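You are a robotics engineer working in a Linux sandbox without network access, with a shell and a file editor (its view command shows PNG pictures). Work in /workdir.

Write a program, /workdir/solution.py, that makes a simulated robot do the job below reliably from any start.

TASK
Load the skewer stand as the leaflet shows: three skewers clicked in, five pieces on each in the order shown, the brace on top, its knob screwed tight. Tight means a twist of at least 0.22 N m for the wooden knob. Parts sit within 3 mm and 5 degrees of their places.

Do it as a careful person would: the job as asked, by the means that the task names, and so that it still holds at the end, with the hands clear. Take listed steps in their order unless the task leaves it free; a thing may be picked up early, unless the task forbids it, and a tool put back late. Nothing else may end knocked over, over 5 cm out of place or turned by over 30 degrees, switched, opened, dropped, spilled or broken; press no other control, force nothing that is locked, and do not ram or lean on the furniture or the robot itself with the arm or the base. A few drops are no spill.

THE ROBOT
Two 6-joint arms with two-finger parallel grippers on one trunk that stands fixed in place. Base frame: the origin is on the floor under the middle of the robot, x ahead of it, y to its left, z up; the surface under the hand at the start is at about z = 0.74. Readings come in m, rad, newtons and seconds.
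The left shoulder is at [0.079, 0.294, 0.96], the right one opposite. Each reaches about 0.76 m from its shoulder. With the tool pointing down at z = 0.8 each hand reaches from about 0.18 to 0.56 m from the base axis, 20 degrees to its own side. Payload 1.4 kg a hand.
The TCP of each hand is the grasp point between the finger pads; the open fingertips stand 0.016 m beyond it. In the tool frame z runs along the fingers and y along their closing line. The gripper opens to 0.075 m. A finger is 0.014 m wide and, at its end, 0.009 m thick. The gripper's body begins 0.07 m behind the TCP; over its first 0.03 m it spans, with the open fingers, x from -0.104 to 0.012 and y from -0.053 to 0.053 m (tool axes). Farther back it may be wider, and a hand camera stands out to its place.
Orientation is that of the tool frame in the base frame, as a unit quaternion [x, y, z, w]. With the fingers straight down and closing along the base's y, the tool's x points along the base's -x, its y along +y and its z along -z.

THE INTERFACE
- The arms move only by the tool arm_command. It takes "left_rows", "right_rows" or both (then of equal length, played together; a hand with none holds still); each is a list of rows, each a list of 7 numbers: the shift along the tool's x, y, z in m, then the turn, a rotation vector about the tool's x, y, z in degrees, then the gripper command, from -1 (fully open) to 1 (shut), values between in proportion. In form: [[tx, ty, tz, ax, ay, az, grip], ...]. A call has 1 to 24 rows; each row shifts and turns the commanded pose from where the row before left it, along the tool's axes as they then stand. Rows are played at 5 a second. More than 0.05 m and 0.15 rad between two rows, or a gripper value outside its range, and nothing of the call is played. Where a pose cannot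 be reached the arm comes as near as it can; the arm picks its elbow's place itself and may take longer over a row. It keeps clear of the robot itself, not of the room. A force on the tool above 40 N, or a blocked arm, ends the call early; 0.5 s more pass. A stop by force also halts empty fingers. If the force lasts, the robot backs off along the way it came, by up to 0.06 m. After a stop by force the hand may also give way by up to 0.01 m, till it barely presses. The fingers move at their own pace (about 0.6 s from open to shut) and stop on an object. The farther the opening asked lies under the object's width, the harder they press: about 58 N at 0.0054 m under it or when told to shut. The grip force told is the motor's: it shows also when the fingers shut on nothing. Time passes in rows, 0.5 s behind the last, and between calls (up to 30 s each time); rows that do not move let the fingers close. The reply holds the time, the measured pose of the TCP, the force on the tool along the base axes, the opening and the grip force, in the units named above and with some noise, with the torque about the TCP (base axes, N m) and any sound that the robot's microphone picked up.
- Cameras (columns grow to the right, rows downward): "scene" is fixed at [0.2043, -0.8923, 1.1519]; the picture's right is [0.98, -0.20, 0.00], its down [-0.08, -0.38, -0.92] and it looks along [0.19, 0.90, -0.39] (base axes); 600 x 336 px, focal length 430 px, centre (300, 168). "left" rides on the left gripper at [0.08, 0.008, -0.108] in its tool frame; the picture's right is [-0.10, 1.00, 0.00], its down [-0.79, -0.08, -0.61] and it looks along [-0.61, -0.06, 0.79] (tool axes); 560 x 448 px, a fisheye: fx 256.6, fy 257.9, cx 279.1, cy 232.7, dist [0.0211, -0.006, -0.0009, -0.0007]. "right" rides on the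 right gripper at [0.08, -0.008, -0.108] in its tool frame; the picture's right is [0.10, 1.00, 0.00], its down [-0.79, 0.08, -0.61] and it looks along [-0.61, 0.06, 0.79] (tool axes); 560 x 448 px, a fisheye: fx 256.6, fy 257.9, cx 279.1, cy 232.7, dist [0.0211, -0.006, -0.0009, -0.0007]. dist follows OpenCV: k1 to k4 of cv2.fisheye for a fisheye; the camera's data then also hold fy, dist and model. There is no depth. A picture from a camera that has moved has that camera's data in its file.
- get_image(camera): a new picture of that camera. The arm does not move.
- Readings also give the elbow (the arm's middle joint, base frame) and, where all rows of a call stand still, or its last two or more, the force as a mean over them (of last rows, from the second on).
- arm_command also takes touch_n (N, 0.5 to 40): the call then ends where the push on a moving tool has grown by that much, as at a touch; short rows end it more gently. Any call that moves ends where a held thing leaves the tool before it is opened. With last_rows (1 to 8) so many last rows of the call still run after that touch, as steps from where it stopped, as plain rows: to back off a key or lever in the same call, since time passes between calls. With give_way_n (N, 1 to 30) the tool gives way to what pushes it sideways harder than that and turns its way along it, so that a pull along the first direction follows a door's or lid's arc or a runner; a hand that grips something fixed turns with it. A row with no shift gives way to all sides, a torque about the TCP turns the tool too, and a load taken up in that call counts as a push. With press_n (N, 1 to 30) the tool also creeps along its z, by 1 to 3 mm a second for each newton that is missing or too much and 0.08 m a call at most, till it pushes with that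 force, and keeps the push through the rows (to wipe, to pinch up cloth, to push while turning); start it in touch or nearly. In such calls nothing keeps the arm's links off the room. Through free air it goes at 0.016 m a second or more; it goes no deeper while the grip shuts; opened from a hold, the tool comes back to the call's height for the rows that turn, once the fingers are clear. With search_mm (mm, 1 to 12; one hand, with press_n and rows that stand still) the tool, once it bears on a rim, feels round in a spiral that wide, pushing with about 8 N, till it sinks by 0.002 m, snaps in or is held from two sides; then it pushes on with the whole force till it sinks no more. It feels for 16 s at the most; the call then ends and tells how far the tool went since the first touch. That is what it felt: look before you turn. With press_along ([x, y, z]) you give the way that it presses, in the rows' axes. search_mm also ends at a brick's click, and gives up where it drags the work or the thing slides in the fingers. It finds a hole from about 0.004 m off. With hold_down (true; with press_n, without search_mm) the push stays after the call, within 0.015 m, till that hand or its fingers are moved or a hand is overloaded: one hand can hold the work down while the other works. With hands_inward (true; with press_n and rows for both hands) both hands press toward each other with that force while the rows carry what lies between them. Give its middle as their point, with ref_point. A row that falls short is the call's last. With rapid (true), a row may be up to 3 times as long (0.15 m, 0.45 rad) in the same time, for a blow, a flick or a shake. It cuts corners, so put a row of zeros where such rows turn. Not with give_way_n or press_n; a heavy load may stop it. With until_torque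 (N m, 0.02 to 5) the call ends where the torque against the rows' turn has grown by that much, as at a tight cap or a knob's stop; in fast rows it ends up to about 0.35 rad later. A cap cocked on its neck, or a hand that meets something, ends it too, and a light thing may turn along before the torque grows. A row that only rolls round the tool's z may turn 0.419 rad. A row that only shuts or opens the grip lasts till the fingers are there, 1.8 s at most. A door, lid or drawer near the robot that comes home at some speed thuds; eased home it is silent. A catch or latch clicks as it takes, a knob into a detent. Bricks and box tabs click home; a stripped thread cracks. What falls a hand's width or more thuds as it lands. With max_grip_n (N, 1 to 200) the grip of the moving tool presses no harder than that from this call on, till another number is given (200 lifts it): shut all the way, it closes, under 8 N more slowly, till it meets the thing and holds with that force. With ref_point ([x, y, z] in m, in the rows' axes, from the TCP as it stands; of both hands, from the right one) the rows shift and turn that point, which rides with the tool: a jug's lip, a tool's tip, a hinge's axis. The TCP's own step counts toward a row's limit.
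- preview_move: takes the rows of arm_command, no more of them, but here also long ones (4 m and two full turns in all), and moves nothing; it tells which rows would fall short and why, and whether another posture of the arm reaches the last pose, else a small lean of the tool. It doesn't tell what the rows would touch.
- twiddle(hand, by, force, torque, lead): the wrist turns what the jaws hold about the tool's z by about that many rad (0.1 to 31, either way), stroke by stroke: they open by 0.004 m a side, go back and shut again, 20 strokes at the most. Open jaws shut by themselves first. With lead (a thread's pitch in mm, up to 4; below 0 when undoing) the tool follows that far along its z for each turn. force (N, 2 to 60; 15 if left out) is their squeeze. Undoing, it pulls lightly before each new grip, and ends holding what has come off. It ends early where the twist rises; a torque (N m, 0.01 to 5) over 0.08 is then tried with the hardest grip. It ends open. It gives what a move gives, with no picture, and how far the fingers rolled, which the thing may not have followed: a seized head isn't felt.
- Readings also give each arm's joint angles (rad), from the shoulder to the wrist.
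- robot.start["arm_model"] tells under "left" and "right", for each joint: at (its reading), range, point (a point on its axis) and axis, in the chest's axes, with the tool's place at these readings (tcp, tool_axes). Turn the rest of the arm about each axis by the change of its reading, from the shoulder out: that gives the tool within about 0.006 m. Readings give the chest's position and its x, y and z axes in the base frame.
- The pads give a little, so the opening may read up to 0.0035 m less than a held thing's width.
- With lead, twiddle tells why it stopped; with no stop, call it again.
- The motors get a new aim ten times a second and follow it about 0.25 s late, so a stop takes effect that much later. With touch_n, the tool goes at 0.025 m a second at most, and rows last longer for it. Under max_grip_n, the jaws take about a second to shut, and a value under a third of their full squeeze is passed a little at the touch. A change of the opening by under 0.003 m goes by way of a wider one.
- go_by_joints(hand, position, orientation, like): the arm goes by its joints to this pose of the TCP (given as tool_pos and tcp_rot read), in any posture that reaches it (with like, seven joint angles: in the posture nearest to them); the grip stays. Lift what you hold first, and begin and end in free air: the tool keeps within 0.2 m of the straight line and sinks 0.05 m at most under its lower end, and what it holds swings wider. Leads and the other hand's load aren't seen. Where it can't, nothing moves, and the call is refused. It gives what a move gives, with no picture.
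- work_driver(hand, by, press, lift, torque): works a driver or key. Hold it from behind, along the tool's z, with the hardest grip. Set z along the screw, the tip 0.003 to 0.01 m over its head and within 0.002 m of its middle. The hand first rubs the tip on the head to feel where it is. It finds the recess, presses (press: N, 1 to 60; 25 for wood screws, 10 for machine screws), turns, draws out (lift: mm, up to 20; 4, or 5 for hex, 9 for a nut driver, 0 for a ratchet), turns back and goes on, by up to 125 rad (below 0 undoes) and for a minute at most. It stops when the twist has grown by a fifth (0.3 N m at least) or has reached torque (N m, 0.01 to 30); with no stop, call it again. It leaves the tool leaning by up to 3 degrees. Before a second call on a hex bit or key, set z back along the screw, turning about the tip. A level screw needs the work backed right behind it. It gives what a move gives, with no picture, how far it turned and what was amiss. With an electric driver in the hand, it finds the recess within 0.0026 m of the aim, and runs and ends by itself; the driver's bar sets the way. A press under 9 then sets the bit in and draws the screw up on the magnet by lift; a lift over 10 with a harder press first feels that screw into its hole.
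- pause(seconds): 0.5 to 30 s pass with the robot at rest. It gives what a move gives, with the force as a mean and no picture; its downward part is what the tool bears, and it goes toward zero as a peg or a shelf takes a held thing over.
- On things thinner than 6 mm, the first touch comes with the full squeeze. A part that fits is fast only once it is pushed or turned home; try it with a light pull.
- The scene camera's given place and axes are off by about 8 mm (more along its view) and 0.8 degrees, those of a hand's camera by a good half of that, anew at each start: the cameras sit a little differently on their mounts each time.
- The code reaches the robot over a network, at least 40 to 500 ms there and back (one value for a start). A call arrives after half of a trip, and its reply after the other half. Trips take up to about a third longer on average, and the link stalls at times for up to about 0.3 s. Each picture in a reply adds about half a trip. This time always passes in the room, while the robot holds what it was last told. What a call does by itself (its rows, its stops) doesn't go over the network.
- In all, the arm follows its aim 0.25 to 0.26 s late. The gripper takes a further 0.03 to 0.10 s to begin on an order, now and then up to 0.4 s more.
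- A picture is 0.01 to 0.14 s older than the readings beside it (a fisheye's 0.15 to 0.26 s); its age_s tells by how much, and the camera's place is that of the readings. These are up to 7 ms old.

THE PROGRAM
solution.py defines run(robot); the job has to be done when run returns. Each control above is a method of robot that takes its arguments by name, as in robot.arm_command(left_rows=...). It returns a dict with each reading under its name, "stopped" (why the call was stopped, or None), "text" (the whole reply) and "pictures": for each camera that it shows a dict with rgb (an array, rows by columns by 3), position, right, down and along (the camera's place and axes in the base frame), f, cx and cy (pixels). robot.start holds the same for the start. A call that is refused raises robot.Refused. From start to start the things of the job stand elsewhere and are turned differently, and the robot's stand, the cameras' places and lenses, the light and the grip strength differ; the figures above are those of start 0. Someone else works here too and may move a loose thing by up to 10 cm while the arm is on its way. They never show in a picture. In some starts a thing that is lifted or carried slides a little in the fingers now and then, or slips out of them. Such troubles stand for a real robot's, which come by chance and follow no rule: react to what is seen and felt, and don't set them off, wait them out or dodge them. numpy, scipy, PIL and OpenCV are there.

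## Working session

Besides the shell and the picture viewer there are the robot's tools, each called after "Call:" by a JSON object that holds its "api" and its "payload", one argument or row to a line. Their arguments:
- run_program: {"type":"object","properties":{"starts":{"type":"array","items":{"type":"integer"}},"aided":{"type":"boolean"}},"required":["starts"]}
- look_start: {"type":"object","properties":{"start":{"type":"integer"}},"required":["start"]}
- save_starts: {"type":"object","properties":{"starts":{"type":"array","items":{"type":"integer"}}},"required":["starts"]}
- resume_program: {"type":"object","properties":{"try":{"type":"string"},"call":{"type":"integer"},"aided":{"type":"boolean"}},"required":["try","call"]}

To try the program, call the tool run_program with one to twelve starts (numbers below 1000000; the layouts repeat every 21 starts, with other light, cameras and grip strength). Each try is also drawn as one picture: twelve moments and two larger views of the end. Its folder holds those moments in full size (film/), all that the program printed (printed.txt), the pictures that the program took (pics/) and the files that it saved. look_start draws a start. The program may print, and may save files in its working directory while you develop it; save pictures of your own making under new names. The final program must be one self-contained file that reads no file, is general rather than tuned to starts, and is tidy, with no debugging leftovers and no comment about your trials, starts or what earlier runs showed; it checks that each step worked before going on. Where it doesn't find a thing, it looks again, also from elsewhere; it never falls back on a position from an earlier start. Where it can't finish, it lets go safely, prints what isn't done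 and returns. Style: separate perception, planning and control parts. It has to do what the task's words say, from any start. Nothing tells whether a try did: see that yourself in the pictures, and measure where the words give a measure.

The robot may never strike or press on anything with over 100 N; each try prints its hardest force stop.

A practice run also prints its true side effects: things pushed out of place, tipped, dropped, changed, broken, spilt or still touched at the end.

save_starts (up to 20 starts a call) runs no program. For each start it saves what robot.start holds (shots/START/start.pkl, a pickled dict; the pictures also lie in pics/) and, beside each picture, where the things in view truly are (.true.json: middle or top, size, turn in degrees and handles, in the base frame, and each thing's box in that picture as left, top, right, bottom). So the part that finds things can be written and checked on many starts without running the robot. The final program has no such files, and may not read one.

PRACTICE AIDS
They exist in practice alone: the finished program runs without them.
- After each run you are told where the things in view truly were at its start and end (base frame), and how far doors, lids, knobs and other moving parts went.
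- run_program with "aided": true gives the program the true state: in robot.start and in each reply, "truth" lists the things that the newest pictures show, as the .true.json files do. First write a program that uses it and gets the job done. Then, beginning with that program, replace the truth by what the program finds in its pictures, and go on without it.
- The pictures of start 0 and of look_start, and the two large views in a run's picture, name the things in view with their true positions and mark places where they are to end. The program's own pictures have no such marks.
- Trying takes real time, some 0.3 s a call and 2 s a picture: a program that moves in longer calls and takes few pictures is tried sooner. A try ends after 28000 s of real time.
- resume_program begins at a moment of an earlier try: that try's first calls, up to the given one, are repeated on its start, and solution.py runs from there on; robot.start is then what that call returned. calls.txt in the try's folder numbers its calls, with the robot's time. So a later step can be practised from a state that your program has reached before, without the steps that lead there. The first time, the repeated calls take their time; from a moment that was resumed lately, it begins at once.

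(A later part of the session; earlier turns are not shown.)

View /workdir/v/a.png

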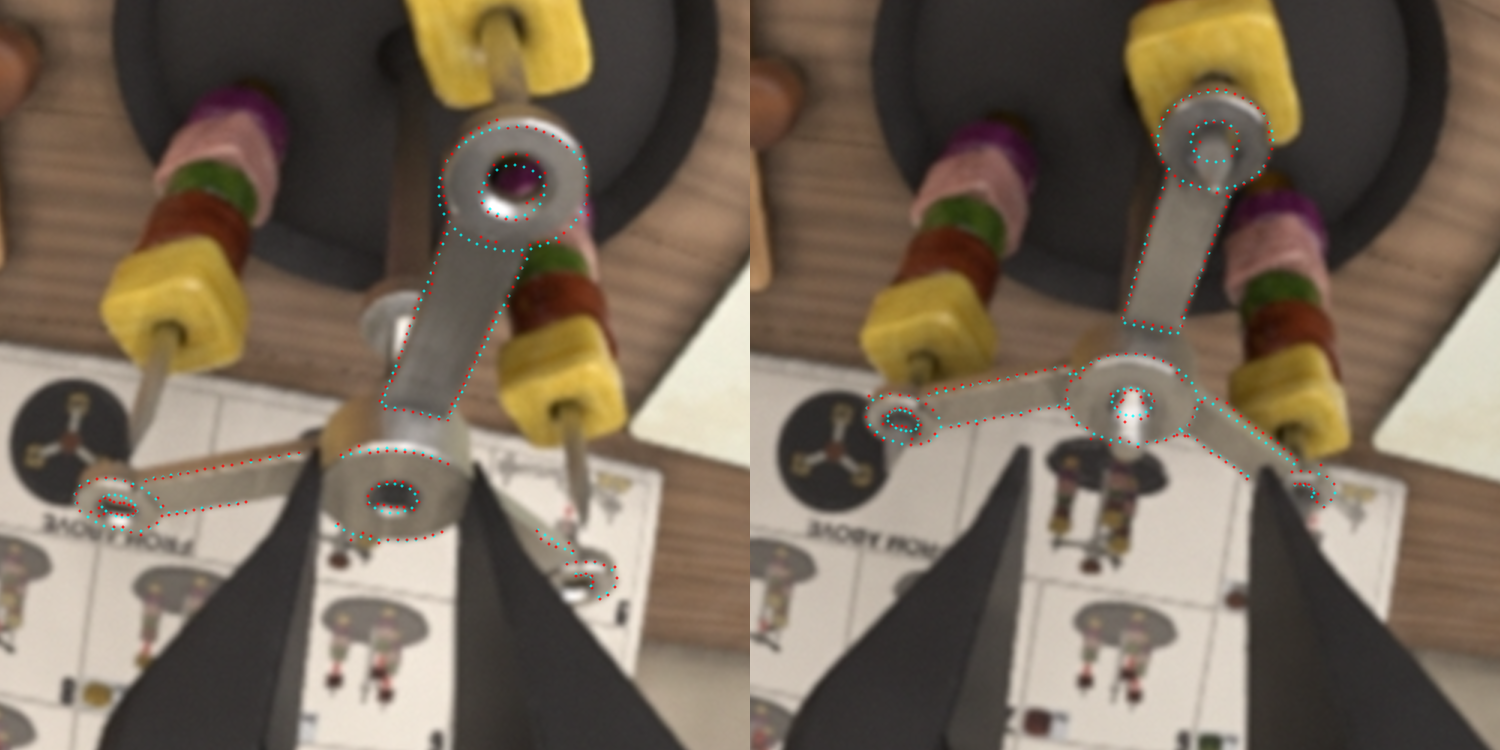

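```bash
cd /workdir/dev; wc -l m*.py rec.py; cat build.sh; cat m1_geom.py m2_kin.py
```

```text
   141 m1_geom.py
    93 m2_kin.py
   288 m3_view.py
   517 m4_things.py
   311 m5_plan.py
   201 m6_arm.py
   386 m7_job.py
    65 rec.py
  2002 total
#!/bin/bash
# build.sh dev [extra dev files...]: modules + recorder + extras -> solution.py;  build.sh: the final program
cd /workdir/dev
if [ $# -gt 0 ]; then shift; cat m[0-9]*.py rec.py "$@" > ../solution.py; else cat m[0-9]*.py | grep -v '#DEV$' > ../solution.py; fi
python -m py_compile ../solution.py && wc -l ../solution.py
"""Loads the skewer stand: three skewers, five pieces on each, the brace and its knob.

Parts of this file: geometry, arm kinematics, perception, planning, control, and the job itself.
Lengths are in metres, angles in radians unless a name says otherwise.
"""
import collections
import contextlib
import copy
import itertools

import cv2
import numpy as np
from scipy.optimize import least_squares
from scipy.sparse.csgraph import dijkstra
from scipy.spatial.transform import Rotation

# ======================================================================================
# Geometry
# ======================================================================================

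MM = 0.001
DEG = np.pi / 180
UP = np.array([0.0, 0.0, 1.0])


def norm(v):
    return np.linalg.norm(v, axis=-1)


def unit(v):
    return v / (norm(v)[..., None] + 1e-12)


def ramp(x, lo, hi):
    """0 at lo, 1 at hi, flat beyond."""
    return np.clip((x - lo) / (hi - lo), 0, 1)


def wrap(angle, period=2 * np.pi):
    return (angle + period / 2) % period - period / 2


def heading(angle):
    return np.stack([np.cos(angle), np.sin(angle), np.zeros_like(angle, float)], -1)


def bearing(v):
    return np.arctan2(v[..., 1], v[..., 0])


def angle_between(a, b):
    return np.arccos(np.clip(np.sum(unit(a) * unit(b), -1), -1, 1))


def turn(vector):
    """Rotation matrices of rotation vectors."""
    vector = np.array(vector, float)
    return cv2.Rodrigues(vector)[0] if vector.ndim == 1 else Rotation.from_rotvec(vector).as_matrix()


def turn_vector(R):
    return Rotation.from_matrix(R).as_rotvec()


def turn_onto(a, b):
    """The smallest rotation that takes direction a to direction b."""
    return turn(unit(np.cross(a, b)) * angle_between(a, b))


def about(axis, angle):
    """Rotation matrices about the x, y or z axis (0, 1, 2) for an array of angles."""
    i, j = (axis + 1) % 3, (axis + 2) % 3
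    R = np.zeros(np.shape(angle) + (3, 3))
    R[..., axis, axis] = 1
    R[..., i, i] = R[..., j, j] = np.cos(angle)
    R[..., j, i] = np.sin(angle)
    R[..., i, j] = -R[..., j, i]
    return R


def apply(R, v):
    return (R @ np.asarray(v, float)[..., None])[..., 0]


def nearest_rotation(M):
    U, _, V = np.linalg.svd(np.asarray(M, float))
    return U @ V


def leaning(azimuth, tilt):
    """Tool axes with a level closing line, the fingers pointing down and by tilt toward azimuth."""
    return about(2, azimuth) @ about(1, -np.asarray(tilt)) @ np.diag([-1.0, 1.0, -1.0])


class Pose:
    """A place p and axes R; both may carry leading array dimensions."""

    def __init__(self, p, R=None):
        self.p = np.array(p, float)
        self.R = np.eye(3) if R is None else np.array(R, float)
        if self.p.shape[:-1] != self.R.shape[:-2]:
            self.p, self.R = self.p + 0 * self.R[..., 0], self.R + 0 * self.p[..., None]

    def __matmul__(self, other):
        return Pose(self.p + apply(self.R, other.p), self.R @ other.R)

    def __getitem__(self, index):
        index = np.index_exp[index]
        return Pose(self.p[index + np.index_exp[:]], self.R[index + np.index_exp[:, :]])

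    def inverse(self):
        Rt = np.swapaxes(self.R, -1, -2)
        return Pose(-apply(Rt, self.p), Rt)

    def points(self, local):
        return np.asarray(local) @ np.swapaxes(self.R, -1, -2) + self.p[..., None, :]

    def point(self, local):
        return self.p + apply(self.R, local)

    def shifted(self, shift):
        return Pose(self.p + shift, self.R)

    def nudged(self, x):
        """Shifted by x[:3] and turned in place by the rotation vector x[3:6]."""
        return Pose(self.p + x[..., :3], turn(x[..., 3:6]) @ self.R)

    def toward(self, other, fractions):
        """Poses on the straight way to other."""
        f = np.asarray(fractions)[:, None]
        return self.nudged(f * np.r_[other.p - self.p, turn_vector(other.R @ self.R.T)])

    @property
    def axis(self):
        return self.R[..., 2]


def stack(poses):
    return Pose([pose.p for pose in poses], [pose.R for pose in poses])


# ======================================================================================
# Arm kinematics
# ======================================================================================

class Kinematics:
    """Closed-form kinematics of one arm, with a model of how its true pose differs from its readings."""

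    JOINT_AXES = (2, 1, 1, 1, 0, 2)
    SQUARE = np.array([0, 0, np.pi / 2, np.pi / 2, np.pi / 2, 0])
    ERROR_SPREAD = np.r_[np.array([1.5, 1.5, 1.5, 2.5, 2.5, 4.0, 0.3, 0.3, 0.8]) * DEG, [10 * MM] * 3]

    def __init__(self, model, chest):
        self.joints = [i for i, axis in enumerate(model["axis"]) if any(axis)]
        at, limits, points, axes = (np.array(model[k], float)[self.joints]
                                    for k in ("at", "range", "point", "axis"))
        self.low, self.high = limits.T
        self.start = Pose(model["tcp"] + chest, nearest_rotation(np.transpose(model["tool_axes"])))
        carried, hinge, self.sign = Pose(np.zeros(3)), [], np.ones(6)
        for i in range(6):
            hinge.append(carried.point(points[i] + chest))
            self.sign[i] = np.sign(apply(carried.R, axes[i])[self.JOINT_AXES[i]])
            R = turn(unit(axes[i]) * (self.SQUARE[i] - at[i]))
            carried = carried @ Pose((np.eye(3) - R) @ (points[i] + chest), R)
        tool = carried @ self.start
        wrist = np.array([hinge[5][0], hinge[5][1], hinge[4][2]])
        self.base = hinge[0]
        self.links = np.diff([*hinge[:4], wrist], axis=0) * [1, 0, 1]
        self.flange = Pose(tool.p - wrist, tool.R)
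        self.error = np.zeros(len(self.ERROR_SPREAD))

    def _plane(self, q):
        """Joint turns, and shoulder, elbow, forearm's end and wrist in the arm's upright plane."""
        t = (q - self.SQUARE) * self.sign
        pitch = np.concatenate([0 * t[..., :1], np.cumsum(t[..., 1:4], -1)], -1)
        return t, pitch[..., 3], np.cumsum(apply(about(1, pitch), self.links), -2)

    def forward(self, q):
        t, pitch, corners = self._plane(q)
        swing = about(2, t[..., 0])
        R = swing @ about(1, pitch) @ about(0, t[..., 4]) @ about(2, t[..., 5])
        return Pose(self.base + apply(swing, corners[..., 3, :]), R) @ self.flange

    def forearm(self, q):
        """Points along the forearm and the wrist."""
        t, _, corners = self._plane(q)
        blend = np.array([[0, 0.5, 0.5, 0], [0, 0.25, 0.75, 0], [0, 0, 1, 0], [0, 0, 0, 1]])
        return Pose(self.base + self.error[9:], about(2, t[..., 0])).points(blend @ corners)

    def inverse(self, tool):
        """Joint angles for tool poses, and how far inside its limits each posture is (below 0: out of reach)."""
        wrist = tool @ self.flange.inverse()
        swing = bearing(wrist.p - self.base)
        M = about(2, -swing) @ wrist.R
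        pitch = np.arctan2(M[..., 0, 2], M[..., 2, 2])
        side = -np.arcsin(np.clip(M[..., 1, 2], -1, 1))
        roll = np.arctan2(M[..., 1, 0], M[..., 1, 1])
        d = apply(about(2, -swing), wrist.p - self.base) - self.links[0] - apply(about(1, pitch), self.links[3])
        upper, fore, span = norm(self.links[1]), norm(self.links[2]), norm(d)
        bend = np.arccos(np.clip((span ** 2 - upper ** 2 - fore ** 2) / (2 * upper * fore), -1, 1))
        rest = np.arctan2(self.links[1:3, 0], self.links[1:3, 2])
        shoulder = (np.arctan2(d[..., 0], d[..., 2]) - rest[0]
                    - np.arctan2(fore * np.sin(bend), upper + fore * np.cos(bend)))
        elbow = bend - rest[1] + rest[0]
        t = np.stack([swing, shoulder, elbow, pitch - shoulder - elbow, side, roll], -1)
        q = self.SQUARE + wrap(t) * self.sign
        room = np.minimum(q - self.low, self.high - q).min(-1)
        return q, np.minimum(room, 8 * (upper + fore - span))

    def play(self, q, error=None):
        """True joint angles minus readings: fixed offsets, and sag under the arm's own weight."""
        error = self.error if error is None else error
        _, pitch, corners = self._plane(q)
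        out = corners[..., 0]
        hand = out[..., 3] - 0.08 * np.sin(pitch)
        centres = np.stack([(out[..., 0] + out[..., 1]) / 2, (out[..., 1] + out[..., 2]) / 2, hand], -1)
        weights = np.triu([[14.0, 10.0, 15.0]] * 3)
        torque = ((centres[..., None, :] - out[..., :3, None]) * weights).sum(-1) - [7.0, 5.5, 0.8]
        sag = np.zeros(np.shape(q))
        sag[..., 1:4] = torque * error[6:9] * self.sign[1:4]
        return error[:6] + sag

    def true_pose(self, q, error=None):
        error = self.error if error is None else error
        return self.forward(q + self.play(q, error)).shifted(error[9:])

    def readings_for(self, tool):
        """The readings at which the tool truly has the given poses, and the room left to the limits."""
        q, room = self.inverse(tool.shifted(-self.error[9:]))
        q = q - self.play(q - self.play(q))
        return q, np.minimum(np.minimum(room + 0.05, self.inverse(self.forward(q))[1]),
                             np.where(room < 0, room, np.inf))
```

```bash
cd /workdir/dev; cat m3_view.py
```

```text
# ======================================================================================
# Perception: pictures, outlines and model fitting
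# ======================================================================================

ANCHOR = np.array([0, 0, 10 * MM])
FINGER_OUTLINE = np.array([[-31.1, 0.7, -13.4], [-17.9, -0.3, 1.0], [-5.7, -0.7, 12.3], [-4.1, -0.7, 14.0],
                           [4.8, -0.5, 14.0], [6.3, 1.5, 15.6], [5.3, 5.4, -1.3], [5.7, 7.0, -11.6],
                           [5.2, 16.6, -33.7]]) * MM
FINGER_ROOT = np.array([[-75, 0, -52], [5, 0, -45], [5, 28, -55]]) * MM


def sample(image, uv):
    flat = np.asarray(uv, np.float32).reshape(-1, 2)
    pad = -len(flat) % 256
    grid = np.pad(flat, ((0, pad), (0, 0))).reshape(-1, 256, 2)
    values = cv2.remap(image, grid, None, cv2.INTER_LINEAR).reshape((-1,) + image.shape[2:])
    return values[:len(flat)].reshape(np.shape(uv)[:-1] + image.shape[2:])


def camera_pose(picture):
    axes = np.transpose([picture["right"], picture["down"], picture["along"]])
    return Pose(picture["position"], nearest_rotation(axes))


class View:
    """One fisheye picture of a hand camera: its optics, its pose and its colour classes."""

    def __init__(self, picture, kin, q, mount, gap):
        self.image = np.asarray(picture["rgb"], np.float32)
        self.focal = np.array([picture["f"], picture["fy"]])
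        self.centre = np.array([picture["cx"], picture["cy"]])
        self.bend = np.r_[picture["dist"][::-1], 1.0]
        self.kin, self.q, self.gap = kin, q, gap
        grey = self.image[385:445, 230:330].mean((0, 1))
        level = np.log(cv2.GaussianBlur(self.image, (0, 0), 0.7) + 3) - np.log(grey + 3)
        red, yellow = level[..., 0] - level[..., 1], level[..., 1] - level[..., 2] - 0.02
        self.hue, self.chroma, self.light = np.arctan2(yellow, red) / DEG, np.hypot(red, yellow), level.mean(2)
        self.classes = {}
        self.remount(mount)

    def remount(self, mount):
        self.mount, self.pose = mount, self.kin.true_pose(self.q) @ mount
        self.free = self._past_the_gripper()

    def _past_the_gripper(self):
        free = np.zeros(self.light.shape, np.uint8)
        cv2.circle(free, tuple(int(c) for c in self.centre), 270, 1, -1)
        free[:3], free[338:] = 0, 0
        for side in (-1, 1):
            finger = (np.vstack([FINGER_OUTLINE, FINGER_ROOT]) + [0, self.gap / 2, 0]) * [1, side, 1]
            hull = cv2.convexHull(self.pixels(self.mount.inverse().points(finger)).round().astype(np.int32))
            cv2.fillPoly(free, [hull], 0)
            cv2.polylines(free, [hull], True, 0, 3)
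        return free.astype(np.float32)

    def without(self, bodies):
        """This view, with whatever the convex bodies cover left out."""
        view = copy.copy(self)
        view.free = self.free.copy()
        for body in bodies:
            hull = cv2.convexHull(self.project(body).round().astype(np.int32))
            cv2.fillPoly(view.free, [hull], 0)
            cv2.polylines(view.free, [hull], True, 0, 3)
        return view

    @property
    def tool(self):
        return self.pose @ self.mount.inverse()

    def pixels(self, local):
        off_axis = norm(local[..., :2]) + 1e-12
        angle = np.arctan2(off_axis, local[..., 2])
        radius = angle * np.polyval(self.bend, angle ** 2)
        return local[..., :2] * (radius / off_axis)[..., None] * self.focal + self.centre

    def project(self, points):
        return self.pixels((np.asarray(points) - self.pose.p) @ self.pose.R)

    def rays(self, uv):
        flat = (np.asarray(uv, float) - self.centre) / self.focal
        angle = radius = norm(flat) + 1e-12
        for _ in range(5):
            angle = radius / np.polyval(self.bend, angle ** 2)
        local = np.concatenate([flat * (np.sin(angle) / radius)[..., None], np.cos(angle)[..., None]], -1)
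        return local @ self.pose.R.T

    def on_level(self, uv, height):
        """Where the rays through uv meet the level plane at height."""
        rays, eye = self.rays(uv), self.pose.p
        return eye + rays * ((height - eye[2]) / np.minimum(rays[..., 2], -0.02))[..., None]

    def sees(self, points):
        return sample(self.free, self.project(points)) > 0.99

    def at(self, name, points):
        return sample(self.colour(name), self.project(points))

    def colour(self, name):
        """How much each pixel looks like the named material, from 0 to 1."""
        if name not in self.classes:
            self.classes[name] = MATERIALS[name](self).astype(np.float32)
        return self.classes[name]

    def tinted(self, hues, chromas):
        return ramp(self.hue, *hues[:2]) * ramp(self.hue, *hues[:1:-1]) * ramp(self.chroma, *chromas)

    def blobs(self, name, least=12):
        """The pixels of each patch of a material."""
        mask = (self.colour(name) * self.free > 0.5).astype(np.uint8)
        count, labels, stats, _ = cv2.connectedComponentsWithStats(mask, connectivity=4)
        return [np.argwhere(labels[y:y + h, x:x + w] == i)[:, ::-1] + [x, y]
                for i, (x, y, w, h, area) in enumerate(stats) if i and area >= least]


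MATERIALS = {
    "onion": lambda v: v.tinted((-80, -60, -8, 4), (0.10, 0.2)),
    "pork": lambda v: v.tinted((-5, 5, 28, 38), (0.12, 0.22)) * ramp(v.chroma, 0.56, 0.44),
    "sausage": lambda v: v.tinted((-5, 5, 30, 40), (0.28, 0.42)),
    "pickle": lambda v: v.tinted((78, 86, 115, 130), (0.22, 0.42)),
    "pineapple": lambda v: v.tinted((60, 68, 84, 90), (0.3, 0.55)),
    "brass": lambda v: v.tinted((50, 62, 86, 95), (0.3, 0.7)),
    "dark": lambda v: ramp(v.chroma, 0.24, 0.12) * ramp(v.light, 0.55, 0.3),
    "steel": lambda v: ramp(v.chroma, 0.25, 0.13) * ramp(v.light, -0.1, 0.2),
    "white": lambda v: ramp(v.chroma, 0.24, 0.16) * ramp(v.light, 0.6, 0.9),
    "wood": lambda v: v.tinted((40, 47, 62, 70), (0.1, 0.2)) * ramp(v.chroma * np.sin(v.hue * DEG), 0.22, 0.3),
    "knob": lambda v: v.tinted((22, 28, 42, 47), (0.3, 0.4)),
    "shade": lambda v: -v.light,
}


def lathe(*profile, corners=36):
    """Points on a body of revolution given as (radius, height) pairs in mm."""
    circle = heading(np.arange(corners) * 2 * np.pi / corners)
    return np.vstack([radius * circle + height * UP for radius, height in profile]) * MM


def slab(length, width, corner, *profile):
    """Points on a box with rounded corners; profile gives (inset, height) pairs, all in mm."""
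    angles = (np.arange(4)[:, None] + np.linspace(0, 1, 7)).ravel() * np.pi / 2
    centres = np.repeat([[1, 1, 0], [-1, 1, 0], [-1, -1, 0], [1, -1, 0]], 7, 0) * [length / 2 - corner,
                                                                                width / 2 - corner, 0]
    return np.vstack([centres + (corner - inset) * heading(angles) + height * UP for inset, height in profile]) * MM


# A convex part of a thing. Only its outline above floor counts; with no material, any edge will do.
Part = collections.namedtuple("Part", "material body floor", defaults=[-1.0])


def silhouette(view, pose, body, spacing=3.0):
    """Evenly spaced points of a convex body on its outline, their pixels and outward normals."""
    eye = pose.inverse() @ view.pose
    sight = body - eye.p
    along = unit(sight.mean(0))
    across = unit(np.cross(along, eye.R[:, 1]))
    flat = sight @ np.stack([across, np.cross(along, across)], 1) / np.maximum(sight @ along, 1e-3)[:, None]
    first = body[cv2.convexHull((flat * 1000).astype(np.float32), returnPoints=False)[:, 0]]
    loop = np.vstack([first, first[:1]])
    into_camera = eye.inverse()
    run = np.r_[0, np.cumsum(norm(np.diff(view.pixels(into_camera.points(loop)), axis=0)) + 1e-9)]
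    at = np.linspace(0, run[-1], int(np.clip(run[-1] / spacing, 16, 140)), endpoint=False) + 1e-3
    points, ahead = (np.stack([np.interp(s, run, c) for c in loop.T], 1) for s in (at, at + 0.01))
    uv = view.pixels(into_camera.points(points))
    normal = unit((view.pixels(into_camera.points(ahead)) - uv)[:, ::-1] * [1, -1])
    return points, uv, normal * np.sign(np.sum(normal * (uv - uv.mean(0))))


def find_edges(view, material, uv, normal, reach):
    """Where the material ends along each normal, to a fraction of a pixel, and whether it does."""
    steps = np.arange(-reach - 3, reach + 3.01, 0.5)
    line = uv[:, None] + normal[:, None] * steps[:, None]
    k = np.arange(6, len(steps) - 6)
    if material:
        total = np.cumsum(np.pad(sample(view.colour(material), line), ((0, 0), (1, 0))), 1)
        drop = (total[:, k] - total[:, k - 6] - total[:, k + 7] + total[:, k + 1]) / 6
    else:
        level = np.log(sample(view.image, line) + 20)
        drop = np.tanh(2.5 * norm(level[:, k - 2] - level[:, k + 2]))
    best = np.argmax(drop - 0.25 * (steps[k] / reach) ** 2, 1)
    found, offset = drop[np.arange(len(uv)), best] > 0.3, steps[k][best]
    for _ in range(2):
        across = offset[:, None] + np.arange(-3, 3.01, 0.5)
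        rgb = sample(view.image, uv[:, None] + normal[:, None] * across[..., None])
        inner, outer = rgb[:, :3].mean(1), rgb[:, -3:].mean(1)
        contrast = np.sum((inner - outer) ** 2, 1) + 1e-6
        share = np.einsum("nsc,nc->ns", rgb[:, 2:-2] - outer[:, None], inner - outer) / contrast[:, None]
        offset = offset + np.clip(np.clip(share, 0, 1).sum(1) * 0.5 - 2.25, -1, 1) * (contrast > 100)
    return uv + normal * offset[:, None], found


def trace(view, pose, parts, reach):
    """Matches a thing's outline to the picture: its points, their edges, normals and which were found."""
    outlines = [silhouette(view, pose, part.body) for part in parts]
    heights = [part.body.mean(0) @ pose.R[2] for part in parts]
    matches = []
    for part, height, (points, uv, normal) in zip(parts, heights, outlines):
        shown = (sample(view.free, uv + 1.5 * normal) > 0.99) & (points[:, 2] > part.floor)
        for other, above, (_, rim, _) in zip(parts, heights, outlines):
            if other is not part and (above > height or other.material and other.material == part.material):
                rim = rim.astype(np.float32)
                shown &= [cv2.pointPolygonTest(rim, tuple(map(float, p)), False) < 0 for p in uv + 2 * normal]
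        edge, found = find_edges(view, part.material, uv, normal, reach)
        matches.append((points[shown], edge[shown], normal[shown], found[shown]))
    return [np.concatenate(column) for column in zip(*matches)]


def descend(misses, x, reach, edges):
    """Robust Gauss-Newton steps on x, whose prior is the unit normal; the first misses are in pixels."""
    for softness in (reach, reach / 2, reach / 4):
        miss = misses(x)
        slope = np.stack([misses(x + step) - miss for step in np.eye(len(x)) * 1e-4], 1) * 1e4
        weight = np.ones(len(miss))
        weight[:edges] = 1 / (1 + (miss[:edges] / softness) ** 2) / max(0.6, reach / 3) ** 2
        information = slope.T @ (slope * weight[:, None]) + np.eye(len(x))
        x = x - np.linalg.solve(information, slope.T @ (weight * miss) + x)
    return x, information


class Fit:
    """The parameters x of place(x) that lay a thing's outline on its edges in the views.

    spread is how far x is expected to lie from zero. support counts the outline points that lie on
    edges, agreement is their share of those in sight, and doubt the standard deviation of x.
    """

    def __init__(self, views, parts, place, spread, reaches=(5, 3, 2), start=0.0):
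        spread = np.asarray(spread, float)
        scaled = start / spread
        for reach in reaches:
            matches = [trace(view, place(scaled * spread), parts, reach) for view in views]
            found = np.concatenate([match[3] for match in matches])

            def misses(y):
                pose = place(y * spread)
                return np.concatenate([np.sum((view.project(pose.points(points)) - edge) * normal, 1)
                                       for view, (points, edge, normal, _) in zip(views, matches)])[found]

            scaled, information = descend(misses, scaled, reach, found.sum())
        self.x, self.pose = scaled * spread, place(scaled * spread)
        self.support = float(np.sum(np.exp(-(misses(scaled) / 1.2) ** 2)))
        self.agreement = self.support / max(len(found), 12)
        self.doubt = np.sqrt(np.diag(np.linalg.inv(information))) * spread


def fit_pose(views, parts, pose, spread, reaches=(5, 3, 2)):
    """Fits a thing near pose; spread is (level shift, height, tilt, turn about the vertical)."""
    return Fit(views, parts, pose.nudged, np.array(spread)[[0, 0, 1, 2, 2, 3]], reaches)


def track(view, parts, pose, frame, spread):
    """Refits a thing close to the camera; spread is how far it may have shifted and turned in frame.

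    Its colour tells where it is across the line of sight. Gloss breaks up colours, so its size, which
    tells the distance, is taken from plain edges.
    """
    def place(x):
        return frame @ Pose(x[:3], turn(x[3:])) @ frame.inverse() @ pose

    sight = np.r_[unit(pose.p - view.pose.p) @ frame.R, 0, 0, 0]
    across = np.eye(6) - np.outer(sight, sight)
    rough = Fit([view], parts[:1] + [part for part in parts[1:] if part.material], lambda x: place(across @ x),
                np.r_[[5 * MM] * 3, spread[3:]], (10, 4))
    fit = Fit([view], [part._replace(material=None) for part in parts], place, spread, (3, 2, 2), across @ rough.x)
    fit.agreement = min(fit.agreement, 2 * rough.agreement)
    return fit


def fit_mount(views):
    """Where the camera truly sits on the hand, from the outline of the open fingers."""
    counts = [5, 6, 4, 1, 1, 5, 4, 7]
    rim = np.array([(a + (b - a) * (i + 0.5) / n, b - a)
                    for a, b, n in zip(FINGER_OUTLINE, FINGER_OUTLINE[1:], counts) for i in range(n)])
    view, mirror = views[0], np.array([1, -1, 1])
    points = rim[:, 0] + [0, view.gap / 2, 0]
    points = view.mount.inverse().points(np.vstack([points, points * mirror]))
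    ahead = points + 0.01 * np.vstack([rim[:, 1], -rim[:, 1] * mirror]) @ view.mount.R
    normal = unit((view.pixels(ahead) - view.pixels(points))[:, ::-1] * [1, -1])
    shifts = np.mgrid[-12:13, -12:13, -21:22:3].reshape(3, -1).T * MM
    uv = view.pixels(points - shifts[:, None])
    score = sum(np.clip(sample(v.light, uv + 1.5 * normal) - sample(v.light, uv - 1.5 * normal), -0.1, 0.3).mean(1)
                for v in views)
    shift = shifts[score.argmax()]
    for reach in (3, 2):
        edges = [find_edges(v, "shade", view.pixels(points - shift), normal, reach) for v in views]
        shift = least_squares(lambda s: np.concatenate([np.sum((view.pixels(points - s) - edge) * normal, 1)[found]
                                                        for edge, found in edges]),
                              shift, loss="cauchy", f_scale=0.5, x_scale=MM).x
    return Pose(view.mount.point(shift), view.mount.R)
```

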